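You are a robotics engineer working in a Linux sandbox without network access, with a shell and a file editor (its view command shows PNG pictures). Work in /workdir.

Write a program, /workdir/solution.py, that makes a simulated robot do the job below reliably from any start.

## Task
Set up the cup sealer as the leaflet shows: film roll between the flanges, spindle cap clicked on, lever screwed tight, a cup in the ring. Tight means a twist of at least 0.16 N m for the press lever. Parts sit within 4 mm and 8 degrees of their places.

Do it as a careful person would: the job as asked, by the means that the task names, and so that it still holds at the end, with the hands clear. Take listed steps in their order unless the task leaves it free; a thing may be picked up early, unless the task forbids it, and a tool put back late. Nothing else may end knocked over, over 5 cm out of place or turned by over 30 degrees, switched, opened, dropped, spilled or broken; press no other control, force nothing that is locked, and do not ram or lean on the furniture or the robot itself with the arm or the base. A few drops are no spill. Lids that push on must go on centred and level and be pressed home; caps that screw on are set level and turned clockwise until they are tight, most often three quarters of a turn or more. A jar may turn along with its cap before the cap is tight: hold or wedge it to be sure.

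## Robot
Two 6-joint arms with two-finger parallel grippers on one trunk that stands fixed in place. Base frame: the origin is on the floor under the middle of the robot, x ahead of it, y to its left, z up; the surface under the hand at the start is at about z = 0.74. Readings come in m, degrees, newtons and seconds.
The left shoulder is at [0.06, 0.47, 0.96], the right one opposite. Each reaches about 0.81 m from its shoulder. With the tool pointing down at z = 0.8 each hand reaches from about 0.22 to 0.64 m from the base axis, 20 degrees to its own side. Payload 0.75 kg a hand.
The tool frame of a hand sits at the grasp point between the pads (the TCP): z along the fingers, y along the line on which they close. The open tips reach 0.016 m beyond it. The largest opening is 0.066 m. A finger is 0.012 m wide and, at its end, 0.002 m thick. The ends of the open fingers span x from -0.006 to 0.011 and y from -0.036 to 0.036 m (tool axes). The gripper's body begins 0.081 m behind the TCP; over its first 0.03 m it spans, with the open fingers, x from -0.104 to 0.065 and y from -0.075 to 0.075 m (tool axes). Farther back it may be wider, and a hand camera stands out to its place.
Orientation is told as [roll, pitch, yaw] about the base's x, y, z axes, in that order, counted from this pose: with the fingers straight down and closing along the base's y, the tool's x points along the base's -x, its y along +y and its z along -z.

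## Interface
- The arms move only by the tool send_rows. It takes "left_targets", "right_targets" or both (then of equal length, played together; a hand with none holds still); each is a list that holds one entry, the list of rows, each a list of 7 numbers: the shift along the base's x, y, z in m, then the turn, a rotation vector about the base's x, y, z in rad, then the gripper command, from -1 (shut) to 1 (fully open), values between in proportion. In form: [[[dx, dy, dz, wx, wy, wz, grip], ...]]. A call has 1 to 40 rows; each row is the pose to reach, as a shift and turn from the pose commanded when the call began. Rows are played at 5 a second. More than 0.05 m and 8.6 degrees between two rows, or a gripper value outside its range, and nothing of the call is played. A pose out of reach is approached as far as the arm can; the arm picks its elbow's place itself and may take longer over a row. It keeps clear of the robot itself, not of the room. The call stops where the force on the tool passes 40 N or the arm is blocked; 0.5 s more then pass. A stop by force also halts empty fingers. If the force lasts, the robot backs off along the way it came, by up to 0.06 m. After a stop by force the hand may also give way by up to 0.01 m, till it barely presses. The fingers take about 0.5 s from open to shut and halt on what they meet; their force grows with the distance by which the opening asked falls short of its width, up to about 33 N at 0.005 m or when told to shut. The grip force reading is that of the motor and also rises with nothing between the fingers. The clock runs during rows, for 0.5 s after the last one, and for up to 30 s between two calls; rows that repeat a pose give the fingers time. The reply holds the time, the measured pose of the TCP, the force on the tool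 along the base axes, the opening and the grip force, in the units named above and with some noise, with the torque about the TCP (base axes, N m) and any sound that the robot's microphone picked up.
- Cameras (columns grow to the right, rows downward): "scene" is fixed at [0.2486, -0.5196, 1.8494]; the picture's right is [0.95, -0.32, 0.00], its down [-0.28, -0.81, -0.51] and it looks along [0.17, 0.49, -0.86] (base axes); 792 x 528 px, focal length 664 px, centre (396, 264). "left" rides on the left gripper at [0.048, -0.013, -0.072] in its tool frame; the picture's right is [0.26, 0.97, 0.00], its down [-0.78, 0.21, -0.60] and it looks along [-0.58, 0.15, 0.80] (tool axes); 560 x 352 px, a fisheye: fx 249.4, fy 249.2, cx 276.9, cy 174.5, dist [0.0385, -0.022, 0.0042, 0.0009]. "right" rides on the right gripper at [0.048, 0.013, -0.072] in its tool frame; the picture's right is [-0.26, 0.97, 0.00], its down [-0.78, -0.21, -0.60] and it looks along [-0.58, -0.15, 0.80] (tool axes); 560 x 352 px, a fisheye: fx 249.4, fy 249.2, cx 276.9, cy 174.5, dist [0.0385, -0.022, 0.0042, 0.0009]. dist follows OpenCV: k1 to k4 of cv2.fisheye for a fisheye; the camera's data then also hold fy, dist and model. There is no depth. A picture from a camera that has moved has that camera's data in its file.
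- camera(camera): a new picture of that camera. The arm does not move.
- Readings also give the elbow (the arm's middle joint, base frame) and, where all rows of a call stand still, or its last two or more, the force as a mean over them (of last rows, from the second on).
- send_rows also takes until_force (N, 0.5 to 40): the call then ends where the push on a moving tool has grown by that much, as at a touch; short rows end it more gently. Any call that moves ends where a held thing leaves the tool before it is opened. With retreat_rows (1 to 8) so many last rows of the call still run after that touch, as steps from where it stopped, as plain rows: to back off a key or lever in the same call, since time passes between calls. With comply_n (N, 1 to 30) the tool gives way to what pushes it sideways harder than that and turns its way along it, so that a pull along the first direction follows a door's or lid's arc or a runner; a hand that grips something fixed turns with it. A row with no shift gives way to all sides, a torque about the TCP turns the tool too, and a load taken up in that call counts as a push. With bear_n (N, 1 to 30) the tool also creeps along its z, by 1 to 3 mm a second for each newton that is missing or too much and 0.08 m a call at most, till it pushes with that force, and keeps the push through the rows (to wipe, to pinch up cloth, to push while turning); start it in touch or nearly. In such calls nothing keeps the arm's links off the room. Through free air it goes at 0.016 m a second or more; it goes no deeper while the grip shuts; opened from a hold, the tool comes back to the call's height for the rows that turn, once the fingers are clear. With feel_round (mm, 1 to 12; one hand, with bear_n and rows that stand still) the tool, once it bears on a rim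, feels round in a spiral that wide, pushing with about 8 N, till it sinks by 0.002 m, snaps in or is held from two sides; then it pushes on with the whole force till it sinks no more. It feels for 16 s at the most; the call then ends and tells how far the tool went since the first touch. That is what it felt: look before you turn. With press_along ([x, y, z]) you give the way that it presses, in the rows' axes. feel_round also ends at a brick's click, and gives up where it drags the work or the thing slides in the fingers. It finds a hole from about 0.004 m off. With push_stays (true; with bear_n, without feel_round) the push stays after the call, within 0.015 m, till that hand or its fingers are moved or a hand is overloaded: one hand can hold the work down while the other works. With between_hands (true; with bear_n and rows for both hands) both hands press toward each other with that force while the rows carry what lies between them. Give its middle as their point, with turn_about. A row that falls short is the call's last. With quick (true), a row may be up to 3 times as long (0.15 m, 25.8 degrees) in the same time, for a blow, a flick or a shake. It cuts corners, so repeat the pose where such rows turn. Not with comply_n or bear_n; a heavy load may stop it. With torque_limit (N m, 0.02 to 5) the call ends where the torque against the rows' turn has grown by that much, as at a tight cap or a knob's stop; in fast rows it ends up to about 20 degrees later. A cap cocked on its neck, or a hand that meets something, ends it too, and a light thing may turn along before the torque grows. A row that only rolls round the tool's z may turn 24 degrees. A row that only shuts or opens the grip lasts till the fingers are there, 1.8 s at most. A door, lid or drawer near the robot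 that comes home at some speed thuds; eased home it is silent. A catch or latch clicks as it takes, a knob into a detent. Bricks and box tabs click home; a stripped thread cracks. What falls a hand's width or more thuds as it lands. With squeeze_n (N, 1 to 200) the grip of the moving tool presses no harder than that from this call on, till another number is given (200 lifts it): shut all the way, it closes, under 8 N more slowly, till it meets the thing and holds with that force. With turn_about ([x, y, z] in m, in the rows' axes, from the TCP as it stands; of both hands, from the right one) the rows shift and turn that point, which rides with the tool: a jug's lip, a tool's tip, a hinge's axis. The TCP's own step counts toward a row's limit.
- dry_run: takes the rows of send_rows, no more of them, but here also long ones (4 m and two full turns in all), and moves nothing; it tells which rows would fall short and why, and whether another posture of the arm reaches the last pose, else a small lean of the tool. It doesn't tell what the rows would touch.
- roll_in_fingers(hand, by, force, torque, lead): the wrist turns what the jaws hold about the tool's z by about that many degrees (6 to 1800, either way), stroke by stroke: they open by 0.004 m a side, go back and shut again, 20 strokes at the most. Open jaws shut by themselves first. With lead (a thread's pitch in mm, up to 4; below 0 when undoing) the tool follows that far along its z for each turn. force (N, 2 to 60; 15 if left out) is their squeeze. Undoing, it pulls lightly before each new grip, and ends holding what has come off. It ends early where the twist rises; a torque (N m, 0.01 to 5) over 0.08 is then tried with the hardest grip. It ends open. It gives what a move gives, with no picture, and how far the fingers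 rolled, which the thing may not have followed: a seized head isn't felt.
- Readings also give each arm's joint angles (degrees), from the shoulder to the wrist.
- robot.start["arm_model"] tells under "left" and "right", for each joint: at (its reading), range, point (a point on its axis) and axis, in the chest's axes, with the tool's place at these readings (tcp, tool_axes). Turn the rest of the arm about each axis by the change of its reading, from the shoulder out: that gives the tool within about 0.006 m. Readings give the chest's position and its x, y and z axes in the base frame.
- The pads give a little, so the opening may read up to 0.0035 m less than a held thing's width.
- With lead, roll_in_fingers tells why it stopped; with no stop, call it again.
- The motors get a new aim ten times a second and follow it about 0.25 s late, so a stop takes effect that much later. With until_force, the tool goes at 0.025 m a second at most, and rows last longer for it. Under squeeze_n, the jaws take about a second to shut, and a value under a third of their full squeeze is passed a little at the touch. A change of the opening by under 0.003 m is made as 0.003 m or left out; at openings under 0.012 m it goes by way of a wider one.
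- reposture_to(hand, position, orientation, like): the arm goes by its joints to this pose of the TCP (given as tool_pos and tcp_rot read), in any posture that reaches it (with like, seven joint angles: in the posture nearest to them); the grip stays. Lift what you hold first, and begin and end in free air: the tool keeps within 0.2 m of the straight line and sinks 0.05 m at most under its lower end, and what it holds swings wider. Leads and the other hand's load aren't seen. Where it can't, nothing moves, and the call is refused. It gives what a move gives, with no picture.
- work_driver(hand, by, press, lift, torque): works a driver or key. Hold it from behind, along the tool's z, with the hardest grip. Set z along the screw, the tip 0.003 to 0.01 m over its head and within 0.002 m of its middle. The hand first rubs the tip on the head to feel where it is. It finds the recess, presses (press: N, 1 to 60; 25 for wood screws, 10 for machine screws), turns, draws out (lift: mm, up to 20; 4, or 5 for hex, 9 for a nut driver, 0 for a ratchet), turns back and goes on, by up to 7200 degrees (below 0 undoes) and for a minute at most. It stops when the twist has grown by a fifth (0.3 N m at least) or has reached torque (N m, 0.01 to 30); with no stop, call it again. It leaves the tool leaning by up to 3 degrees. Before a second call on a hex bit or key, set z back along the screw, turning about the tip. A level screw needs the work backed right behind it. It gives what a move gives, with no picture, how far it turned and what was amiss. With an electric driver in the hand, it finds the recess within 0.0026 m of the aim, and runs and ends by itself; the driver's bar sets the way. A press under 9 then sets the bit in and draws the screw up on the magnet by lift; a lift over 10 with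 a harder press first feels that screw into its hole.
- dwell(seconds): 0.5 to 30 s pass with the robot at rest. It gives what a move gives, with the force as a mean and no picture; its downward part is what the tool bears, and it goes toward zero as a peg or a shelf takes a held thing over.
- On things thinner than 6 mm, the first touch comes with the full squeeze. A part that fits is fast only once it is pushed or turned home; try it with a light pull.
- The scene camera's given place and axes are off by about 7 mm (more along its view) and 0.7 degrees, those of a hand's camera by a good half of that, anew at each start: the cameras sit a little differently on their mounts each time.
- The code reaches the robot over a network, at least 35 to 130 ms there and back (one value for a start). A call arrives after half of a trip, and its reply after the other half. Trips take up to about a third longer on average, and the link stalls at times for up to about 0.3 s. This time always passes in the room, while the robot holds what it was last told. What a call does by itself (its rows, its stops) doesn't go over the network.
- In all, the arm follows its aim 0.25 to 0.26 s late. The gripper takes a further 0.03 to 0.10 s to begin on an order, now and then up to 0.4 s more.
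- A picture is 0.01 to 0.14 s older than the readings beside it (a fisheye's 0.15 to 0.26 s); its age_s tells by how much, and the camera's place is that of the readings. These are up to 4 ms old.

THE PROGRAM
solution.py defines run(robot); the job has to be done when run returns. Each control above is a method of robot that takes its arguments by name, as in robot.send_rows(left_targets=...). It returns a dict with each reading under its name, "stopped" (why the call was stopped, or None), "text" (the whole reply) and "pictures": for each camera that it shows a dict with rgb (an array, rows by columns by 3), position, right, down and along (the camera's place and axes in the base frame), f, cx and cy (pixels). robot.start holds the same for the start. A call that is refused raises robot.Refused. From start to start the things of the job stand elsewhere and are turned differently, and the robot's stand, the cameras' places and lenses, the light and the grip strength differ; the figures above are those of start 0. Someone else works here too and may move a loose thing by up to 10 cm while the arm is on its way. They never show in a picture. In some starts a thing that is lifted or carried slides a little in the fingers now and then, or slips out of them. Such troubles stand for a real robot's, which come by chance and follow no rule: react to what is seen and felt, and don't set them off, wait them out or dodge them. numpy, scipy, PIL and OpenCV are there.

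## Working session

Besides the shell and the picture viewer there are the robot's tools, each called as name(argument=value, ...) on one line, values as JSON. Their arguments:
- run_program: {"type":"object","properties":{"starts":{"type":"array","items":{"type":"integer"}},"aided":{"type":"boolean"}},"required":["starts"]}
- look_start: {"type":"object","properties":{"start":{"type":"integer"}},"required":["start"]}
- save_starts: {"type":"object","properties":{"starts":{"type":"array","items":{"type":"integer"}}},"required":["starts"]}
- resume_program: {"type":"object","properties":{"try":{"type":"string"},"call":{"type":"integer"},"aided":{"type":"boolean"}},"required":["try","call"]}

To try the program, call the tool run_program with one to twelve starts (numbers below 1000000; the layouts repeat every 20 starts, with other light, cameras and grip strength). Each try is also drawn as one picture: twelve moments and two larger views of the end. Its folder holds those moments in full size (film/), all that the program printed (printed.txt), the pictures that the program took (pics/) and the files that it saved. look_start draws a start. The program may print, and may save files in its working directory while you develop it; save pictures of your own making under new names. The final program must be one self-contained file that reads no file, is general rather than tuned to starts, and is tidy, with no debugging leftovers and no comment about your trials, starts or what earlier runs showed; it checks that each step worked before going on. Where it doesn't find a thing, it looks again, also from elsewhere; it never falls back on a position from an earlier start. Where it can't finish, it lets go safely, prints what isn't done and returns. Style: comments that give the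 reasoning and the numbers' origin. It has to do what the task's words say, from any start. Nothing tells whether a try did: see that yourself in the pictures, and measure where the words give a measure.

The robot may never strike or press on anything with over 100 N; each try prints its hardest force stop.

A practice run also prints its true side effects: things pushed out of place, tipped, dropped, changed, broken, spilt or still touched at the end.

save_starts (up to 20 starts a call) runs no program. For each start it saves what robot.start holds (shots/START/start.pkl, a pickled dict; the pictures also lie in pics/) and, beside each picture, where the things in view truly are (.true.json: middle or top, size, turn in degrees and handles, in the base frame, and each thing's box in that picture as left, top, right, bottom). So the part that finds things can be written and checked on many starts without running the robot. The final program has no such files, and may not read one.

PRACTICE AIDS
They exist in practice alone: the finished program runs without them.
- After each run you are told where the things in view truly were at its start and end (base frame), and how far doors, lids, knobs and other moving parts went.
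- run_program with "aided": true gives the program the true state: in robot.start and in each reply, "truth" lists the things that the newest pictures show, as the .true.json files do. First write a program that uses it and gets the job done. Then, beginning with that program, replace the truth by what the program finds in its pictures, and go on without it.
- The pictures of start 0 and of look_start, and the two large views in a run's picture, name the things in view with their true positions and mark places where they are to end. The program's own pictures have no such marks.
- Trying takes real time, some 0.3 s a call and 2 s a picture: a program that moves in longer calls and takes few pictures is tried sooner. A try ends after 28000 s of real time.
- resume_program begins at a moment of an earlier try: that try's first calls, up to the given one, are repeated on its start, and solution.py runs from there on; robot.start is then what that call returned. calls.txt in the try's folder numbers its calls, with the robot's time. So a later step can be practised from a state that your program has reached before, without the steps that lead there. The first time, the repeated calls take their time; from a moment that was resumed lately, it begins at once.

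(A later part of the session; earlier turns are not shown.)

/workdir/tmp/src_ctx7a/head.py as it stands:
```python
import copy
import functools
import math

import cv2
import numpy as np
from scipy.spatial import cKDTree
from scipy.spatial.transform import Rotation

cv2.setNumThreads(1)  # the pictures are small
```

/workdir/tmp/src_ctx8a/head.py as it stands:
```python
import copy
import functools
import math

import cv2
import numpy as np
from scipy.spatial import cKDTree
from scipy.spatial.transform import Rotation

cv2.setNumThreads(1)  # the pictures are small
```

```bash
cd /workdir && ls && wc -l src/*.py && cat sm.sh lg.sh build.sh
```

```text
__pycache__
ba0.py
build.sh
chk.py
data.py
dev.py
finger_fit.py
fm.py
kin.py
lg.sh
modelfit.py
mont.py
off.py
partfit.py
pics
plantest.py
prof.py
runs
sealer_fit.py
sealer_fit2.py
shots
sm.sh
solution.py
src
start0
t.py
t2.py
t3.py
tmp
why.py
   103 src/a_geom.py
   161 src/b_shape.py
    86 src/base0.py
   274 src/c_view.py
    82 src/d_arm.py
   130 src/dbg.py
   146 src/e_models.py
    23 src/exp1.py
    62 src/exp2.py
    33 src/exp3.py
    31 src/exp4.py
    62 src/exp5.py
    42 src/exp6.py
    46 src/exp7.py
    20 src/exp8.py
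   111 src/f_room.py
    76 src/g_calibration.py
   301 src/h_hand.py
    11 src/head.py
    40 src/i_scene.py
   196 src/j_parts.py
   123 src/k_kit.py
   178 src/l_plan.py
   144 src/m_bench.py
   409 src/n_job.py
    12 src/try1.py
  2902 total
#!/bin/bash
# sm.sh 036: incidents of all starts of a run
for d in /workdir/runs/$1_start*; do echo "#### $(basename $d) $(grep -c 'PRINT done' $d/log.txt) done, $(tail -1 $d/log.txt | cut -c1-7) s, narrow routes $(grep -c ROUTE $d/log.txt)"; grep -E "PRINT [^d]|TEXT heard: [^s]|HOLD False|enter False|caught False|Traceback" $d/log.txt | sed 's/the commanded pose is now the measured one//; s/(the readings are from after the stop)//' | cut -c1-${2:-210} | head -${3:-14}; done
#!/bin/bash
# lg.sh 027_start5 [pattern]: key lines of a log
grep -E "${2:-=====|PRINT|MEASURE|choose|slide |enter|poke|stroke|thread|TEXT heard|SNAP end}" /workdir/runs/$1/log.txt | cut -c1-${3:-150}
#!/bin/bash
# build.sh [extra files]: solution.py = modules + extras
cd /workdir; cat src/head.py src/[a-z]_*.py "$@" > solution.py; python3 -m py_compile solution.py
```

```bash
cd /workdir && cat src/n_job.py
```

```text
# ---------------------------------------------------------------- picking, placing and fastening

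NEAR_ENOUGH = 2.5 * MM  # of the 4 mm that the task allows; the pictures measure to about 1.5 mm
TIGHT = 0.16  # N m


class Job(Bench):
    """The steps that bring a part from the table into its seat."""

    # -- picking

    def take(self, hand, part, grips, in_part, views):
        """Grip a part that has just been seen in these views."""
        back = shift((0, 0, -STAND_OFF))
        hand.grip = grips.opening
        self.use(hand).travel(hand.posture(part.pose @ in_part @ back))
        views = views + [hand.look()]
        tool = self.close_fit(hand, part, views) @ in_part
        hand.line(tool @ shift((0, 0, -0.025)))
        hand.settle(tool @ shift((0, 0, -0.025)), along=tool[:3, 2], tolerance=1.5 * MM, tries=2)
        tool = self.close_fit(hand, part, views + [hand.look()]) @ in_part  # it may have been moved meanwhile
        hand.line(tool, 0.03)
        hand.settle(tool, tolerance=1.5 * MM, tries=2)
        hand.set_grip(0.0, 6)
        hand.held, hand.width, part.in_hand = part, grips.width, inv(in_part)
        part.in_hand[[0, 2], 3] += apply(inv(hand.tool), tool[:3, 3])[[0, 2]]
        if not hand.holds():
            raise Trouble("the fingers closed to %.0f mm on the %s" % (hand.opening / MM, part.name))

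    def let_go(self, hand):
        """Open the fingers if they are shut on something, and draw them back."""
        if hand.grip == 0 and hand.opening > 0.7 * MM:
            hand.set_grip(0.0)  # what is still pressed would spring away
            hand.set_grip(min(max(hand.width, hand.opening) + 0.012, OPEN), 4)
        hand.held = None
        hand.line(hand.tool @ shift((0, 0, -STAND_OFF)), 0.05)

    def check_hold(self, hand, views):
        """Find how the held part sits in the fingers. The pictures are true to the sealer, so what the hand's own
        readings err by is taken up here too."""
        part, tool, carried = hand.held, hand.tool, []
        if not hand.holds():
            raise Trouble("the %s has slipped out of the fingers" % part.name)
        for view in views:
            # The hand may have moved since a picture was taken; the picture moves with it.
            move = tool @ inv(self.calibration.tool(hand.side, view.read[hand.side]))
            carried.append(copy.copy(view))
            carried[-1].pose = move @ view.pose
            carried[-1].blockers = {name: (shape, move @ T) for name, (shape, T) in view.blockers.items()}
        # Flat pads leave it free to slide along them and to turn about the line on which they close.
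        fits = [track(carried, part.shape, tool, np.diag([1.5 * DEG, 3 * DEG * slip, 1.5 * DEG, 2.5 * MM * slip, 1.2 * MM, 2.5 * MM * slip]),
                      part.in_hand, (part.name,)) for slip in (1, 2, 4)]
        fit = fits[np.argmax([fit.agreement - doubt for fit, doubt in zip(fits, (0, 0.04, 0.07))])]
        if fit.agreement < 0.45 or fit.support < 15:
            return False
        part.in_hand = inv(tool) @ fit.pose
        hand.announce()
        return True

    def watch(self, hand, target):
        """Have the idle hand look at the held part from two sides, and then make way."""
        views = [hand.look()]
        for _ in range(2):
            views += self.side_view(hand.other, hand.held, [unit(target - v.pose[:3, 3]) for v in views[1:]], target)
        self.use(hand)
        if not self.check_hold(hand, views):
            raise Trouble("the %s is not in the fingers as it was" % hand.held.name)

    def pick(self, part, seat):
        rating, hand, grips, in_part = choose_grip(self.hands, part, seat)
        if rating > -1:
            views = self.side_view(self.use(hand), part, [(part.pose @ in_part @ hand.mount)[:3, 2]]) or [hand.look()]
            self.close_fit(hand, part, views)
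            rating, hand, grips, in_part = choose_grip([hand], part, seat)
        if rating < -1:
            raise Trouble("no grip serves for the %s" % part.name)
        self.take(hand, part, grips, in_part, views)
        part.origin = part.pose
        hand.friction.doubt(0.2 * DEG)
        hand.line(shift(EZ * LIFT) @ hand.tool, 0.04)
        self.check_hold(hand, [hand.look()])
        return hand

    # -- placing

    def put(self, hand, seat):
        """Put the held part in the mouth of a seat; gives the guide along which it goes on."""
        part = hand.held
        ratings = rate_placing(hand, part, seat, spun(part, inv(part.in_hand)[None]), hand.width)[..., 0]
        variant, k = best_index(ratings)
        if ratings[variant, k] < -0.2:
            raise Trouble("held like this, the %s can't be put in" % part.name)
        guide = Guide(hand, seat, spun(part, np.eye(4)[None])[k, 0], variant)
        self.use(hand).travel(hand.posture(shift(self.calibration.sealer()[:3, :3] @ seat.aside) @ guide.tool(seat.mouth + RUN_UP)))
        for attempt in range(3):
            self.watch(hand, apply(part.pose, seat.nose))
            if seat.aside.any():
                hand.line(guide.tool(seat.mouth + RUN_UP), 0.04)
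            hand.line(guide.tool(seat.mouth + 0.006), 0.03)
            hand.settle(guide.tool(seat.mouth + 0.006), guide.nose, along=guide.way, tries=4)
            if seat.railed:
                return guide.tuck(0.0)
            if guide.enter() and (not seat.turn or guide.catch_thread()):
                return guide
            hand.line(guide.tool(seat.mouth + RUN_UP), 0.03)
        raise Trouble("the %s doesn't go in" % part.name)

    def set_down(self, hand, seat):
        part = hand.held
        self.put(hand, seat).slide(0.0, 1.0)
        self.let_go(hand)
        self.record(part, part.pose, True)

    def turn_round(self, part):
        """Set a part down again, turned so that a grip serves for putting it in."""
        trial, places, back = copy.copy(part), [], inv(self.calibration.sealer())
        for x, y, yaw in grid((-0.04, 0, 0.04, 0.08), (-0.04, 0, 0.04), np.arange(60, 301, 30) * DEG):
            trial.pose = shift((x, y, 0)) @ turned(part.pose, yaw * EZ, part.middle)
            points = apply(trial.pose, part.shape.balls[:, :3]) + 0.02 * EZ
            if self.room.distance(np.r_[points, points - 0.012 * EZ], (part.name, "furniture"), -1).min() > 0.015:
                places.append((back @ trial.pose, min(1.0, choose_grip(self.hands, trial, part.entry)[0]) - 2 * math.hypot(x, y)))
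        places = sorted((place for place in places if place[1] > 0), key=lambda place: -place[1])[:12]
        if not places:
            raise Trouble("no grip serves for the %s, however it lies" % part.name)
        seat = Seat(places[0][0], -EZ, 0, others=places[1:])
        self.set_down(self.pick(part, seat), seat)

    def bring(self, part):
        """Take a part from the table and leave it in its seat, or safely on the way into it."""
        hand = next((hand for hand in self.hands if hand.held is part), None)
        if hand is None:
            if not part.is_round and choose_grip(self.hands, part, part.entry)[0] < 0.3:
                self.turn_round(part)
            hand = self.pick(part, part.entry)
        guide = self.put(hand, part.entry)
        if part.fastening != "thread":
            if part.entry is not part.seat:
                guide = Guide(hand, part.seat, np.eye(4))
            guide.slide(guide.furthest())
        self.let_go(hand)

    # -- bringing it home

    def miss(self, part):
        """How far a part is short of its seat, how far aside of the way into it, and by what angle it is tilted."""
        sealer = self.calibration.sealer()
        place, way = sealer @ part.seat.place, sealer[:3, :3] @ part.seat.way
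        miss = apply(place, part.centre) - part.middle
        tilt = math.acos(min(1.0, abs(place[:3, 2] @ part.pose[:3, 2]))) if part.is_round else apart(place, part.pose)[1]
        return miss @ way, norm(miss - way * (miss @ way)), tilt

    def on_its_way(self, part):
        """Whether a part is so far into its seat that it stays there when let go."""
        short, aside, tilt = self.miss(part)
        return -0.008 < short < part.seat.safe + 0.006 and aside < 0.012 and tilt < 15 * DEG

    def measure(self, hand, part, doubt=1.0):
        """Fit a part that is on its way in the hand's present picture and one from aside; gives these views."""
        views = [hand.look()]
        for _ in range(3):
            views += self.side_view(hand, part, [unit(part.middle - view.pose[:3, 3]) for view in views])
            fit = part.fit(views, part.pose, *np.array([3 * MM, 3 * DEG, 3 * MM, 3 * DEG]) * doubt)
            if fit.believable:
                self.record(part, fit.pose)
                return views
            doubt = 2.5
        raise Trouble("the %s isn't seen where it was put" % part.name)

    def poke(self, part, short, views):
        """Push a part on with a fingertip."""
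        poke = max((Poke(hand, part, short) for hand in self.hands), key=lambda poke: poke.merit)
        if poke.merit < -1:
            raise Trouble("neither hand can push the %s further" % part.name)
        hand, planned = self.use(poke.hand), part.pose
        hand.set_grip(part.spread)
        before, back = shift(-Poke.GAP * poke.way), shift((0, 0, -STAND_OFF))
        hand.travel(hand.posture(before @ poke.path[0] @ back))
        change = shift(apply(self.close_fit(hand, part, views + [hand.look()]), part.centre) - apply(planned, part.centre))
        path = [change @ T for T in poke.path]
        hand.line(before @ path[0], 0.04)
        hand.settle(before @ path[0], tolerance=1.5 * MM, tries=2)
        hand.trace([before @ path[0]] + [between(a, b, share) for a, b in zip([before @ path[0]] + path, path) for share in (0.5, 1)], poke.way)
        if poke.end == 0:
            press_home(hand, part, path[-1], poke.way, (14, 18, 22, 26, 30, 34))
        self.record(part, shift((short - poke.end) * poke.way) @ part.pose)
        hand.set_grip(part.spread)
        hand.trace([before @ T for T in path[::-1]])
        hand.line(before @ path[0] @ back, 0.04)
        return hand

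    def slide_on(self, part, short, views):
        """Take a part further by a new grip."""
        rating, end, hand, grips, in_part = choose_slide(self.hands, part, short)
        if rating < -1:
            raise Trouble("neither hand can take the %s further" % part.name)
        self.take(hand, part, grips, in_part, views)
        guide = Guide(hand, part.seat, spin_of(part, inv(self.calibration.sealer() @ part.seat.place) @ part.pose))
        (guide.tuck(guide.short) if part.entry.railed else guide).slide(end)
        self.let_go(hand)
        return hand

    def screw(self, part, short, views):
        """Turn the lever in by strokes from the side, as no hand reaches it from above.

        Once it is home the pads slip on its handle at 0.2 to 0.4 N m, which is tight and strips nothing. The twist is what
        the motors give at the end of a stroke beyond what they give for the same stroke with open fingers."""
        angle, hand, in_part = choose_stroke(self.hands, part)
        grips = part.grips[0]
        self.take(hand, part, grips, in_part, views)
        start, centre = hand.tool, part.middle
        hand.held = None  # the boss bears it

        def stroke(opening, share=1.0):
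            hand.set_grip(opening)
            if opening == 0 and abs(hand.opening - grips.width) > 0.004:
                raise Trouble("the fingers have missed the %s" % part.name)
            hand.swing(start, centre, (0, share * angle), np.zeros(3), ease=False)
            torque = hand.torque(centre)
            hand.set_grip(grips.width + 0.013, 2)
            hand.swing(start, centre, (share * angle, 0))
            return torque

        try:
            idle, twists = np.mean([stroke(grips.width + 0.013) for _ in range(4)]), []
            # Its pitch is 1.5 mm; three more turns allow for slip and for the doubt in `short`.
            while len(twists) * angle < 2 * math.pi * (short / (1.5 * MM) + 3) and not part.fastened:
                # The pads catch on the handle's ribs by turns, so hard strokes are ended at different places.
                hard = max(twists[-2:], default=0) > 0.6 * TIGHT
                twists.append(stroke(0.0, 1 - 0.12 * hard * (len(twists) % 4)) - idle)
                part.fastened = sum(twist > TIGHT + 0.05 for twist in twists[-8:]) >= 3  # a reading scatters by 0.03 N m
        finally:
            self.let_go(hand)
        self.record(part, self.calibration.sealer() @ part.seat.short_by(0))
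        return hand

    def finish(self, part):
        """Bring home a part that is on its way, until the pictures show it there."""
        hand = next((hand for hand in self.hands if not hand.parked()), self.nearest(part))
        for _ in range(6):
            views = self.measure(hand, part)
            short, aside, tilt = self.miss(part)
            part.fastened |= part.fastening == "click" and any(one.clicked for one in self.hands)
            if not self.on_its_way(part):
                raise Trouble("the %s has not stayed in its place" % part.name)
            # With one side on a rail, the pan is 4 mm up and tilted by 5 degrees; a push would take it over the stop.
            crooked = aside > 3.3 * MM and tilt > 3 * DEG if part.entry.railed else aside > 0.005 or tilt > 8 * DEG
            if short < NEAR_ENOUGH and not crooked and (part.fastened or not part.fastening):
                return
            step = self.screw if part.fastening == "thread" else self.poke if len(part.buttons) and not crooked else self.slide_on
            part.fastened &= part.fastening != "thread"
            hand = step(part, max(short, MM), views)
        raise Trouble("the %s doesn't come home" % part.name)

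    # -- after a trouble

    def free_hands(self, put_back):
        """Let go of what is lost or safe. A part that is still carried is drawn clear and, if so told, put back."""
        for hand in self.hands:
            part = hand.held
            if part is None:
                if self.room.gaps(hand.side, hand.q, hand.balls())[0] < 0.015:
                    self.let_go(hand)
            elif not hand.holds() or self.on_its_way(part) or part.origin is None or apart(part.origin, part.pose)[0] < 0.01:
                self.let_go(hand)
            else:
                short, aside, _ = self.miss(part)
                if aside < 0.015 and short < part.seat.mouth + RUN_UP:
                    way = self.calibration.sealer()[:3, :3] @ part.seat.way
                    hand.line(shift(way * (short - part.seat.mouth - RUN_UP)) @ hand.tool, 0.03)
                if put_back:
                    self.set_down(hand, Seat(inv(self.calibration.sealer()) @ part.origin, -EZ, 0))

    def locate(self, part):
        """Find a part again that no hand holds. On the table it is sought from high up, as it may now stand anywhere."""
        if part.pose is not None and self.on_its_way(part):
            try:
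                self.measure(self.use(self.nearest(part)), part, 2.0)
                return
            except Trouble:
                pass
        self.search(part)

    def install(self, part):
        for hand in self.hands:
            hand.clicked = False
        for attempt in range(7):
            try:
                if attempt:
                    self.free_hands(put_back=attempt % 2 == 0)
                if (attempt or part.pose is None) and all(hand.held is None for hand in self.hands):
                    self.locate(part)
                if not self.on_its_way(part):
                    self.bring(part)
                return self.finish(part)
            except Trouble as trouble:
                print("%s: %s" % (part.name, trouble))
        raise Trouble("giving up on the %s" % part.name)

    def clear_away(self):
        """Leave nothing in the fingers and both hands well clear."""
        for _ in range(3):
            try:
                self.free_hands(put_back=True)
                for hand in self.hands:
                    self.use(hand)
                return
            except Trouble as trouble:
                print("clearing away: %s" % trouble)


def press_home(hand, part, tool, way, forces):
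    """Press a part that has arrived lightly or, if it clicks, with one force after the other until that is heard."""
    if part.fastening != "click":
        return hand.trace([shift(2 * MM * way) @ tool] * 4, 2.5 * way)
    for force in forces:
        if hand.clicked or (hand.tool[:3, 3] - tool[:3, 3]) @ way > 0.005:  # beyond its seat, the fingers are slipping
            break
        hand.press(tool, way, force)


class Guide:
    """The line along which a held part goes into its seat, as tool poses."""

    def __init__(self, hand, seat, spin, variant=0):
        self.hand, self.part, self.seat, self.spin, self.variant = hand, hand.held, seat, spin, variant

    def tool(self, short):
        return self.hand.calibration.sealer() @ self.seat.short_by(short, self.variant) @ self.spin @ inv(self.part.in_hand)

    @property
    def way(self):
        return self.hand.calibration.sealer()[:3, :3] @ self.seat.way

    @property
    def nose(self):
        return apply(self.part.in_hand, self.seat.nose)

    @property
    def short(self):
        return (apply(self.tool(0), self.nose) - apply(self.hand.tool, self.nose)) @ self.way

    def enter(self):
        """Go into the mouth. The arm is soft, so a miss only presses lightly; then the part is wiggled in."""
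        hand, mouth = self.hand, self.seat.mouth
        depth = min(mouth, 0.01)
        hand.line(self.tool(mouth - depth), 0.015, push=np.zeros(3))
        for radius in (2 * MM, 4 * MM, 6 * MM, None):
            if mouth == 0 or self.short < mouth - 0.55 * depth:
                return True
            if radius:
                hand.wiggle(self.tool(mouth - 0.6 * depth), self.nose, self.way, radius, 2.0)
        return False

    def tuck(self, short):
        """Lower a part between rails that leave it only 1.5 mm a side: one side goes down well inside its rail and is
        pushed against it, and then the other side follows."""
        hand, level = self.hand, self.tool(short)
        origin, across = (level @ self.part.in_hand)[:3, 3], (level @ self.part.in_hand)[:3, 1]
        across = across * (-1 if self.part.pose[2, 1] > 0 else 1)  # toward the side that is lower already

        def at(aside, roll):
            return shift(aside * across + 0.05 * math.sin(roll) * EZ) @ turned(level, roll * np.cross(EZ, across), origin)

        hand.line(at(-4 * MM, 7 * DEG), 0.02)
        hand.settle(at(-4 * MM, 7 * DEG), apply(inv(level), origin), tries=2)
        hand.line(at(3.5 * MM, 7 * DEG), 0.01, at(-4 * MM, 7 * DEG), across)
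        hand.line(at(3.5 * MM, 0), 0.015, at(3.5 * MM, 7 * DEG), across)
        return self

    def furthest(self):
        """How near to its seat the hand can bring the part in comfort."""
        safe = min(self.seat.safe, self.short)
        for end in np.arange(0, safe, 0.006):
            places = np.array([self.tool(d) for d in np.linspace(safe, end, 4)]) @ self.part.in_hand
            if rate_moving(self.hand, self.part, places, inv(self.part.in_hand)[None], self.hand.width)[0] > 0.5:
                return end
        return max(safe, 0.0)

    def slide(self, end, force=3.0):
        """Go on to `end` short of the seat; right into the seat it is pressed with some force."""
        hand = self.hand
        hand.line(self.tool(end), 0.04, self.tool(self.short), self.way * (force if end == 0 else 0.5))
        if self.seat is self.part.seat and self.part.fastening == "click" and self.short < 0.006:
            return press_home(hand, self.part, self.tool(0), self.way, (9, 13, 17))  # the pads slip at about 20 N
        for factor in (1, 2):
            if self.short > end + 3 * MM:
                hand.wiggle(self.tool(end), self.nose, self.way, 2 * MM, factor * force)

    def catch_thread(self):
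        """Give a screw its first turn, and try with a light pull whether its thread has caught."""
        hand, start, centre, angle = self.hand, self.tool(self.short), self.part.middle, self.seat.turn * DEG
        hand.swing(start, centre, (0, angle), 2.0 * self.way)
        pressed = hand.tool
        hand.line(shift(-0.006 * self.way) @ pressed, 0.015, pressed, -0.5 * self.way)
        return (pressed[:3, 3] - hand.tool[:3, 3]) @ self.way < 0.003


def run(robot):
    job = Job(robot)
    left = list(job.parts)
    try:
        job.survey()
        while left:
            job.install(left[0])
            print("done: %s" % left.pop(0).name)
    except Trouble as trouble:
        print("%s; not done: %s" % (trouble, ", ".join(part.name for part in left)))
    job.clear_away()
```

```bash
cd /workdir && cat src/head.py src/a_geom.py src/b_shape.py src/c_view.py
```

```text
import copy
import functools
import math

import cv2
import numpy as np
from scipy.spatial import cKDTree
from scipy.spatial.transform import Rotation

cv2.setNumThreads(1)  # the pictures are small

# ---------------------------------------------------------------- geometry

EX, EY, EZ = np.eye(3)
DOWN = np.diag([-1.0, 1.0, -1.0])  # tool axes at roll = pitch = yaw = 0
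MM = 0.001
DEG = math.pi / 180


def unit(v):
    v = np.asarray(v, float)
    return v / max(np.linalg.norm(v), 1e-12)


def norm(v):
    return float(np.linalg.norm(v))


def wrap(angle):
    return (angle + math.pi) % (2 * math.pi) - math.pi


def rot(vector):
    return cv2.Rodrigues(np.asarray(vector, float))[0]


def rot_vector(R):
    return Rotation.from_matrix(R).as_rotvec()


def rot_x(a):
    c, s = math.cos(a), math.sin(a)
    return np.array([[1, 0, 0], [0, c, -s], [0, s, c]])


def rot_y(a):
    c, s = math.cos(a), math.sin(a)
    return np.array([[c, 0, s], [0, 1, 0], [-s, 0, c]])


def rot_z(a):
    c, s = math.cos(a), math.sin(a)
    return np.array([[c, -s, 0], [s, c, 0], [0, 0, 1]])


def pose(R=None, p=(0, 0, 0)):
    T = np.eye(4)
    if R is not None:
        T[:3, :3] = R
    T[:3, 3] = p
    return T


def shift(p):
    return pose(None, p)


def twist(d):
    """The small motion with rotation vector d[:3] and shift d[3:]."""
    return pose(rot(d[:3]), d[3:6])


def untwist(T):
    return np.r_[rot_vector(T[:3, :3]), T[:3, 3]]


def inv(T):
    return pose(T[:3, :3].T, -T[:3, :3].T @ T[:3, 3])


def apply(T, points):
    return np.asarray(points, float) @ T[:3, :3].T + T[:3, 3]


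def frame(z, y, p=(0, 0, 0)):
    """The pose at p with this z axis and a y axis as near to y as can be."""
    z = unit(z)
    y = unit(y - z * np.dot(z, y))
    return pose(np.c_[np.cross(y, z), y, z], p)


def turned(T, vector, centre):
    """T turned by a rotation vector about a point."""
    R = rot(vector)
    return pose(R, centre - R @ centre) @ T


def swing(a, b):
    """The shortest rotation vector that takes direction a to direction b."""
    c = np.cross(a, b)
    return unit(c) * math.atan2(norm(c), np.dot(a, b))


def between(A, B, share):
    w = rot_vector(B[:3, :3] @ A[:3, :3].T)
    return pose(rot(w * share) @ A[:3, :3], A[:3, 3] + (B[:3, 3] - A[:3, 3]) * share)


def apart(A, B):
    """Distance and angle between two poses."""
    cos = (np.sum(A[:3, :3] * B[:3, :3]) - 1) / 2
    return norm(A[:3, 3] - B[:3, 3]), math.acos(min(1.0, max(-1.0, cos)))


# ---------------------------------------------------------------- edge models

class Shape:
    """A rigid thing as its edges and as the solids that hide them. Built in mm, kept in m."""

    def __init__(self, spacing=3.0, clear=False):
        self.spacing, self.clear = spacing, clear  # a clear thing hides nothing
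        self.tags = []
        self.points, self.tangents = np.zeros((0, 3)), np.zeros((0, 3))
        self.lengths, self.owners = np.zeros(0), np.zeros(0, int)
        self.cones, self.solids = [], []

    def _tag(self, tag):
        if tag not in self.tags:
            self.tags.append(tag)
        return self.tags.index(tag)

    def _count(self, length):
        return max(2, int(round(length / self.spacing)))

    def _add(self, points, tangents, length, tag):
        n = len(points)
        self.points = np.r_[self.points, points * MM]
        self.tangents = np.r_[self.tangents, tangents]
        self.lengths = np.r_[self.lengths, np.full(n, length * MM / n)]
        self.owners = np.r_[self.owners, np.full(n, self._tag(tag))]

    def line(self, *corners, tag=""):
        for a, b in zip(np.array(corners[:-1], float), np.array(corners[1:], float)):
            n = self._count(norm(b - a))
            along = (np.arange(n)[:, None] + 0.5) / n
            self._add(a + (b - a) * along, np.tile(unit(b - a), (n, 1)), norm(b - a), tag)
        return self

    def circle(self, centre, radius, axis=2, tag=""):
        n = max(8, self._count(2 * math.pi * radius))
        a = np.arange(n)[:, None] * 2 * math.pi / n
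        u, v = np.eye(3)[(axis + 1) % 3], np.eye(3)[(axis + 2) % 3]
        self._add(np.array(centre) + radius * (np.cos(a) * u + np.sin(a) * v),
                  np.cos(a) * v - np.sin(a) * u, 2 * math.pi * radius, tag)
        return self

    def box(self, xs, ys, zs, tag="", edges=True, bore=None):
        """A box; bore = (x, y, radius) is a hole through it along z."""
        if edges:
            for z in zs:
                self.line(*[(xs[i], ys[j], z) for i, j in ((0, 0), (0, 1), (1, 1), (1, 0), (0, 0))], tag=tag)
            for x in xs:
                for y in ys:
                    self.line((x, y, zs[0]), (x, y, zs[1]), tag=tag)
        ends = np.sort(np.array([xs, ys, zs], float), axis=1) * MM
        self.solids.append((ends[:, 0], ends[:, 1], 2, None, None if bore is None else np.array(bore) * MM))
        return self

    def tube(self, ends, radius, bore=0.0, at=(0, 0), axis=2, tag="", rims=(0, 1), solid=True):
        """A cylinder, or with two radii a cone, along an axis; at gives the other two coordinates."""
        radii = np.broadcast_to(np.array(radius, float), 2)
        centres = np.array([np.insert(np.array(at, float), axis, e) for e in ends])
        for i in rims:
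            self.circle(centres[i], radii[i], axis, tag)
            if bore:
                self.circle(centres[i], bore, axis, tag)
        self.cones.append((centres * MM, radii * MM, self._count(abs(ends[1] - ends[0])), self._tag(tag)))
        return self.ring(ends, radii.min(), bore, at, axis) if solid else self

    def ring(self, ends, radius, bore=0.0, at=(0, 0), axis=2):
        """A round solid without edges."""
        low, high = (np.insert(np.add(at, side * radius), axis, end) * MM for side, end in zip((-1.0, 1.0), sorted(ends)))
        self.solids.append((low, high, axis, np.r_[at, radius] * MM, np.r_[at, bore] * MM if bore else None))
        return self

    def edges(self, eye):
        """Edge points, tangents, lengths and tags, with the outlines of round parts as seen from eye."""
        parts = [(self.points, self.tangents, self.lengths, self.owners)]
        for centres, radii, n, tag in self.cones:
            length = norm(centres[1] - centres[0])
            axis = (centres[1] - centres[0]) / length
            height = (eye - centres[0]) @ axis
            out = eye - centres[0] - height * axis
            cos = (radii[0] + (radii[1] - radii[0]) * height / length) / max(norm(out), 1e-9)
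            if abs(cos) < 0.97:
                out = unit(out)
                along = (np.arange(n)[:, None] + 0.5) / n
                for side in (-1, 1):
                    radial = cos * out + side * math.sqrt(1 - cos * cos) * np.cross(axis, out)
                    a, b = centres + radii[:, None] * radial
                    parts.append((a + (b - a) * along, np.tile(unit(b - a), (n, 1)),
                                  np.full(n, length / n), np.full(n, tag)))
        return [np.concatenate(c) for c in zip(*parts)]

    def hides(self, eye, points, margin=-0.4 * MM):
        """Which points have a solid between them and the eye. The solids grow by margin."""
        d = points - eye
        d[np.abs(d) < 1e-9] = 1e-9
        hidden = np.zeros(len(points), bool)
        if self.clear or not self.solids:
            return hidden
        near = np.flatnonzero(np.less(*_through_box(eye, d, *self.bounds, margin)))
        for low, high, axis, outer, bore in self.solids if len(near) else []:
            enter, leave = _through_box(eye, d[near], low, high, margin)
            crossed = (enter < leave) & ~hidden[near]
            if not crossed.any():
                continue
            k, enter, leave = near[crossed], enter[crossed], leave[crossed]
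            plane = [i for i in range(3) if i != axis]
            if outer is not None:
                a, b = _through_circle(eye[plane] - outer[:2], d[k][:, plane], outer[2] + margin)
                enter, leave = np.maximum(enter, a), np.minimum(leave, b)
            hit = enter < leave
            if bore is not None:
                a, b = _through_circle(eye[plane] - bore[:2], d[k][:, plane], bore[2] - margin)
                hit &= (enter < a) | (leave > b)
            hidden[k] = hit
        return hidden

    def distance(self, points):
        """The distance of points from the solids; below zero inside them."""
        nearest = np.full(len(points), 9.0)
        for low, high, axis, outer, bore in self.solids:
            out = np.maximum(low - points, points - high)
            plane = [i for i in range(3) if i != axis]
            if outer is not None:
                out[:, plane[0]] = np.linalg.norm(points[:, plane] - outer[:2], axis=1) - outer[2]
                out[:, plane[1]] = -9.0
            if bore is not None:
                out[:, plane[0]] = np.maximum(out[:, plane[0]],
                                              bore[2] - np.linalg.norm(points[:, plane] - bore[:2], axis=1))
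            nearest = np.minimum(nearest, np.linalg.norm(np.maximum(out, 0), axis=1) + np.minimum(out.max(1), 0))
        return nearest

    def bounds(self):
        return np.min([s[0] for s in self.solids], axis=0), np.max([s[1] for s in self.solids], axis=0)

    def balls(self):
        """Balls (x, y, z, radius) that stand for the shape while it is carried."""
        balls = [np.c_[self.points, np.zeros(len(self.points))][::max(1, len(self.points) // 40)]]
        for centres, radii, _, _ in self.cones:
            count = int(norm(centres[1] - centres[0]) / max(radii.min(), 15 * MM))
            if count > 1:
                balls.append(np.linspace(*np.c_[centres, radii], count + 2)[1:-1])
        return np.concatenate(balls)


def _through_box(origin, d, low, high, margin):
    """Where the segments from origin to origin + d enter and leave a box."""
    a, b = ((low - margin - origin) / d).T, ((high + margin - origin) / d).T
    first, last = np.minimum(a, b), np.maximum(a, b)
    return (np.maximum(np.maximum(first[0], first[1]), np.maximum(first[2], 0)),
            np.minimum(np.minimum(last[0], last[1]), np.minimum(last[2], 1)))


def _through_circle(origin, d, radius):
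    """Where rays enter and leave a circle about zero; an empty span for those that miss it."""
    a, b = (d * d).sum(1), d @ origin
    disc = b * b - a * (origin @ origin - radius * radius)
    root = np.sqrt(np.maximum(disc, 0))
    return np.where(disc > 0, (-b - root) / a, 9.0), np.where(disc > 0, (-b + root) / a, -9.0)


# ---------------------------------------------------------------- pictures and edge fitting

class View:
    """One picture with its lens and its pose in the base frame."""

    def __init__(self, picture):
        self.rgb = np.asarray(picture["rgb"])[:, :, :3]
        self.height, self.width = self.rgb.shape[:2]
        self.focal = np.array([picture["f"], picture.get("fy", picture["f"])], np.float32)
        self.centre = np.array([picture["cx"], picture["cy"]], np.float32)
        self.dist = np.array(picture["dist"], np.float32) if picture.get("model") == "fisheye" else None
        self.given = frame(picture["along"], np.array(picture["down"], float), picture["position"])
        self.pose = self.given
        self.doubt = np.zeros((6, 6))  # the pose errs by twist(doubt @ z), z being a unit normal
        self.blockers = {}  # name: (shape, pose) of the things that may be in the way
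        self.usable = np.zeros((self.height, self.width), bool)
        self.usable[3:-3, 3:-3] = True
        if self.dist is not None:
            rows, columns = np.indices(self.usable.shape)
            # The fisheye's image circle ends about 280 px from its centre.
            self.usable &= np.hypot(columns - self.centre[0], rows - self.centre[1]) < 272
        self.wood = self.read = None  # the table's tone in this camera, and the arm's readings
        self.source, self.by_hue = self, False  # copies of a view share what is worked out from its pixels
        self.maps, self.colours = {}, None

    def project(self, points):
        if self.dist is None:
            return self.centre + self.focal * points[..., :2] / np.maximum(points[..., 2:], 1e-3)
        r = np.maximum(np.hypot(points[..., 0], points[..., 1]), 1e-9)
        return self.centre + self.focal * points[..., :2] * (self._bend(np.arctan2(r, points[..., 2])) / r)[..., None]

    def _bend(self, angle):
        k, a = self.dist, angle * angle
        return angle * (1 + a * (k[0] + a * (k[1] + a * (k[2] + a * k[3]))))

    def rays(self, pixels):
        d = (np.asarray(pixels, float) - self.centre) / self.focal
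        r = np.maximum(np.linalg.norm(d, axis=-1, keepdims=True), 1e-9)
        if self.dist is None:
            angle = np.arctan(r)
        else:
            angle = r.copy()
            for _ in range(5):
                angle += r - self._bend(angle)
        return np.concatenate([d / r * np.sin(angle), np.cos(angle)], axis=-1)

    def lookup(self, image, pixels):
        """Nearest pixel values; outside the picture those of its border."""
        u = np.clip(np.rint(pixels[..., 0]), 0, self.width - 1).astype(int)
        v = np.clip(np.rint(pixels[..., 1]), 0, self.height - 1).astype(int)
        return image[v, u]

    def hues(self):
        """The same view with the edges of hue alone: the glint on a steel rod outshines its outline but has no hue."""
        view = copy.copy(self)
        view.by_hue = True
        return view

    def edge_maps(self, blur):
        """For each of 8 edge directions, how near every second pixel is to such an edge (up to 127)."""
        if (self.by_hue, blur) not in self.maps:
            gx, gy, light = gradients(self.source, self.by_hue)
            xx, xy, yy = (cv2.transform(a * b, np.ones((1, a.shape[2]))) for a, b in ((gx, gx), (gx, gy), (gy, gy)))
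            maps = {1: [], 2: [], 3: [], 4: []}
            for a in np.arange(8) * math.pi / 8:
                c, s = math.cos(a), math.sin(a)
                across = np.maximum(c * c * xx + 2 * c * s * xy + s * s * yy, 0)
                along = np.maximum(xx + yy - across, 0)
                strength = cv2.GaussianBlur(edge_strength(np.sqrt(across) - 1.5 * np.sqrt(along), light) * self.usable, (0, 0), 0.8)
                # Less what is usual round about, or print and clutter would bear out any shape.
                for size, planes in maps.items():
                    spread = cv2.dilate(strength, cv2.getStructuringElement(cv2.MORPH_ELLIPSE, (2 * size + 1,) * 2))[::2, ::2]
                    near = cv2.GaussianBlur(spread, (0, 0), 0.3 * size) - 0.8 * cv2.blur(spread, (21, 21))
                    planes.append((127 * near * self.usable[::2, ::2]).astype(np.int8))
            self.maps.update({(self.by_hue, size): np.array(planes) for size, planes in maps.items()})
        return self.maps[self.by_hue, blur]

    def sees(self, points, ignore=(), margin=1.5 * MM):
        """The pixels of points, and which of these are in sight."""
        local = apply(inv(self.pose), points)
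        pixels = self.project(local)
        seen = (local[:, 2] > 0.01) & self.lookup(self.usable, pixels)
        for name, (shape, T) in self.blockers.items():
            if name not in ignore and seen.any():
                back = inv(T)
                seen[seen] = ~shape.hides(apply(back, self.pose[:3, 3]), apply(back, points[seen]), margin)
        return pixels, seen


@functools.lru_cache(maxsize=5)
def gradients(view, by_hue):
    """x and y gradients of brightness and two colour differences, or of hue alone, and the local brightness."""
    if by_hue:
        r, g, b = cv2.split(110 * np.log(cv2.GaussianBlur(view.rgb.astype(np.float32), (0, 0), 0.8) + 20))
        planes, light = cv2.merge([r - g, b - g]), np.full(r.shape, 60, np.float32)
    else:
        r, g, b = cv2.split(view.rgb.astype(np.float32))
        light = cv2.GaussianBlur(0.3 * r + 0.5 * g + 0.2 * b, (0, 0), 0.6)
        planes = np.dstack([light, cv2.GaussianBlur(cv2.merge([r - g, 0.5 * (r + g) - b]), (0, 0), 0.9)])
        light = cv2.GaussianBlur(light, (0, 0), 1.5)
    return cv2.Scharr(planes, cv2.CV_32F, 1, 0) / 32, cv2.Scharr(planes, cv2.CV_32F, 0, 1) / 32, light


def edge_strength(gradient, light):
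    """Gradients as 0 to 1: relative to the brightness, above the grain, and saturating so that glints don't rule."""
    g = np.maximum(gradient - 0.7, 0) / (light + 25)
    return g / (g + 0.025)


class Outline:
    """The edge points of a shape that a view should show."""

    def __init__(self, view, shape, T, ignore=()):
        self.view, self.shape, self.pose = view, shape, T
        M = inv(view.pose) @ T
        eye = inv(M)[:3, 3]
        points, tangents, lengths, owners = shape.edges(eye)
        pixels, seen = view.sees(apply(T, points), ignore)
        k = np.flatnonzero(seen)
        k = k[~shape.hides(eye, points[k])]
        step = view.project(apply(M, points[k] + tangents[k] * MM)) - pixels[k]
        scale = np.maximum(np.linalg.norm(step, axis=1), 1e-6)
        self.index, self.points, self.pixels, self.owners = k, points[k], pixels[k], owners[k]
        self.normals = np.c_[-step[:, 1], step[:, 0]] / scale[:, None]
        # Each point counts for the length of edge that it stands for, up to 4 px.
        self.weights = np.minimum(scale * lengths[k] / MM / 4, 1.0)

    def search(self, reach):
        """Find the candidate edges up to reach px to either side of each point."""
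        gx, gy, light = gradients(self.view.source, self.view.by_hue)
        offsets = np.arange(-reach - 1, reach + 2, dtype=np.float32)
        n = self.normals[:, None, :]
        t = np.stack([n[..., 1], -n[..., 0]], axis=-1)
        line = self.pixels[:, None, :] + offsets[None, :, None] * n

        def sample(image, at):
            return cv2.remap(image, at.astype(np.float32), None, cv2.INTER_LINEAR, borderMode=cv2.BORDER_REPLICATE)

        x, y = (sum(sample(g, line + d * t) for d in (-1.5, 0, 1.5)) / 3 for g in (gx, gy))
        across = np.linalg.norm(x * n[..., :1] + y * n[..., 1:], axis=2)
        along = np.linalg.norm(x * t[..., :1] + y * t[..., 1:], axis=2)
        before, here, after = across[:, :-2], across[:, 1:-1], across[:, 2:]
        peak = (here >= before) & (here > after) & self.view.lookup(self.view.usable, line[:, 1:-1])
        self.offsets = offsets[1:-1] + np.where(peak, 0.5 * (after - before) / np.maximum(2 * here - before - after, 1e-6), 0)
        self.strengths = peak * edge_strength(here - 1.2 * along[:, 1:-1], sample(light, line)[:, 1:-1])
        # Two model edges under 2.5 px apart melt into one in the picture, which then lies on neither.
        i, j = cKDTree(self.pixels).query_pairs(4.0, output_type="ndarray").T
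        gap = np.abs(((self.pixels[i] - self.pixels[j]) * self.normals[i]).sum(1))
        melt = (gap > 0.7) & (gap < 2.5) & (np.abs((self.normals[i] * self.normals[j]).sum(1)) > 0.95)
        self.trust = np.ones(len(self.pixels))
        self.trust[np.r_[i[melt], j[melt]]] = 0.25

    def moved(self, T):
        """How far each point moves across its edge when the shape goes to this pose."""
        return ((self.view.project(apply(inv(self.view.pose) @ T, self.points)) - self.pixels) * self.normals).sum(1)

    def scores(self, moves, blur, count=160):
        """How well the picture's edges bear out the shape after each of the moves, which must leave its aspect much the same."""
        if self.weights.sum() < 3:
            return np.zeros(len(moves))
        view, total = self.view, np.cumsum(self.weights)
        k = np.searchsorted(total, (np.arange(count) + 0.5) * total[-1] / count)
        bins = np.rint(np.arctan2(self.normals[k, 1], self.normals[k, 0]) * 8 / math.pi).astype(int) % 8
        points, maps, out = apply(self.pose, self.points[k]).astype(np.float32), view.edge_maps(blur), []
        for chunk in np.array_split((inv(view.pose) @ moves).astype(np.float32), len(moves) // 400 + 1):
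            pixels = view.project(points @ chunk[:, :3, :3].transpose(0, 2, 1) + chunk[:, None, :3, 3])
            u = np.clip(np.rint(pixels[..., 0] / 2), 0, maps.shape[2] - 1).astype(int)
            v = np.clip(np.rint(pixels[..., 1] / 2), 0, maps.shape[1] - 1).astype(int)
            out.append(maps[bins, v, u].mean(1) / 127)
        return np.concatenate(out)

    def match(self, moved, sigma):
        """Each point's distance to the edge that probably is its own, and how sure that is."""
        gaps = self.offsets - moved[:, None]
        odds = self.strengths * np.exp(-0.5 * (gaps / sigma) ** 2)
        total = odds.sum(1)
        return (odds * gaps).sum(1) / (total + 1e-9), total / (total + 0.15)


class Fit:
    """Fits the pose place(x) of a shape to the edges in some views. x is scaled so that its prior is a unit normal.

    Each view's own pose may give way within its doubt."""

    def __init__(self, views, shape, place, x, reaches=(4, 3, 2, 2), ignore=()):
        size = len(x)
        x = np.r_[x, np.zeros(6 * len(views))]
        self.shape = shape

        def seen(k, x):
            view = views[k]
            return view.pose @ twist(view.doubt @ x[size + 6 * k:][:6]) @ inv(view.pose) @ place(x[:size])

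        for reach in reaches:
            found = []
            for k, view in enumerate(views):
                T = seen(k, x)
                outline = Outline(view, shape, T, ignore)
                if len(outline.points) >= 4:
                    outline.search(reach + 1)
                    chain = np.zeros((6, len(x)))
                    for i in [*range(size), *range(size + 6 * k, size + 6 * k + 6)]:
                        chain[:, i] = _small_twist(inv(T) @ seen(k, x + 1e-3 * np.eye(len(x))[i])) / 1e-3
                    slopes = np.array([outline.moved(T @ twist(1e-5 * e)) for e in np.eye(6)]).T / 1e-5
                    found.append((k, outline, slopes @ chain))
            for sigma in np.maximum(np.array([0.6, 0.5, 0.4]) * reach, 0.8):
                information, pull = np.eye(len(x)), -x
                for k, outline, J in found:
                    gap, sure = outline.match(outline.moved(seen(k, x)), sigma)
                    # Neighbouring points err alike, so one counts as 1.5 px although it's measured to 0.3 px.
                    w = outline.weights * outline.trust * sure / (1.5 ** 2 + 0.3 * sigma ** 2)
                    information = information + J.T @ (J * w[:, None])
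                    pull = pull + J.T @ (w * gap)
                x += np.linalg.solve(information, pull)
        self.x, self.pose, self.surprise = x[:size], place(x[:size]), float(x @ x)
        self.covariance = np.linalg.inv(information)[:size, :size]
        self.seen = [seen(k, x) for k in range(len(views))]  # the pose as each view has it
        self.found = [(o, o.match(o.moved(seen(k, x)), 1.0)[1]) for k, o, _ in found]
        self.sizes, self.supports = np.zeros((2, len(views)))  # how much edge each view should show, and does show
        for (k, _, _), (outline, sure) in zip(found, self.found):
            self.sizes[k], self.supports[k] = outline.weights.sum(), outline.weights @ sure
        self.support = self.supports.sum()
        self.share = self.support / max(self.sizes.sum(), 1e-9)
        # The same with the views counting alike, as long as each has a fair length of edge to show.
        counts = np.minimum(1.0, 30 / (self.sizes + 1e-9))
        self.agreement = counts @ self.supports / max(counts @ self.sizes, 1e-9)


def _small_twist(T):
    return np.array([T[2, 1], T[0, 2], T[1, 0], *T[:3, 3]])


def grid(*axes):
    return np.stack(np.meshgrid(*axes, indexing="ij"), axis=-1).reshape(-1, len(axes))


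def twists(vectors):
    moves = np.tile(np.eye(4), (len(vectors), 1, 1))
    moves[:, :3, :3] = Rotation.from_rotvec(vectors[:, :3]).as_matrix()
    moves[:, :3, 3] = vectors[:, 3:]
    return moves


def shifts(vectors):
    return twists(np.c_[np.zeros((len(vectors), 3)), vectors])


def track(views, shape, before, spread, after=np.eye(4), ignore=()):
    """Fit a shape that is expected at before @ twist(spread @ z) @ after, z being a unit normal.

    Where the doubt spans more than a few pixels, likely poses are first drawn by lot and scored."""

    def place(z):
        return before @ twist(spread @ z) @ after

    size = spread.shape[1]
    starts = np.zeros((1, size))
    outlines = [Outline(view, shape, before @ after, ignore) for view in views]
    weights = np.concatenate([o.weights for o in outlines])
    slopes = np.array([np.concatenate([o.moved(place(0.01 * e)) for o in outlines]) for e in np.eye(size)]) / 0.01
    squares, ways = np.linalg.eigh((slopes * weights) @ slopes.T / (weights.sum() + 1e-9))
    pixels = np.sqrt(np.maximum(squares, 1e-9))
    if pixels.max() > 2.5:
        lots = np.random.default_rng(0)
        Z = lots.normal(size=(3000, size)) * 1.4
        for blur in (4, 2, 1):
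            moves = before @ twists(Z @ spread.T) @ inv(before)
            scores = sum(o.weights.sum() * o.scores(moves, blur, 160 // len(views)) for o in outlines) / weights.sum()
            best = Z[np.argsort(0.002 * (Z * Z).sum(1) - scores)[:40]]
            Z = np.repeat(best, 30, axis=0) + (lots.normal(size=(1200, size)) * np.minimum(0.5, 0.5 * blur / pixels)) @ ways.T
        for z in best:
            if len(starts) < 4 and np.linalg.norm((starts[1:] - z) @ ways * pixels, axis=1).min(initial=9) > 2:
                starts = np.r_[starts, [z]]
    return max((Fit(views, shape, place, z, ignore=ignore) for z in starts), key=lambda f: f.share - 0.003 * f.surprise)
```

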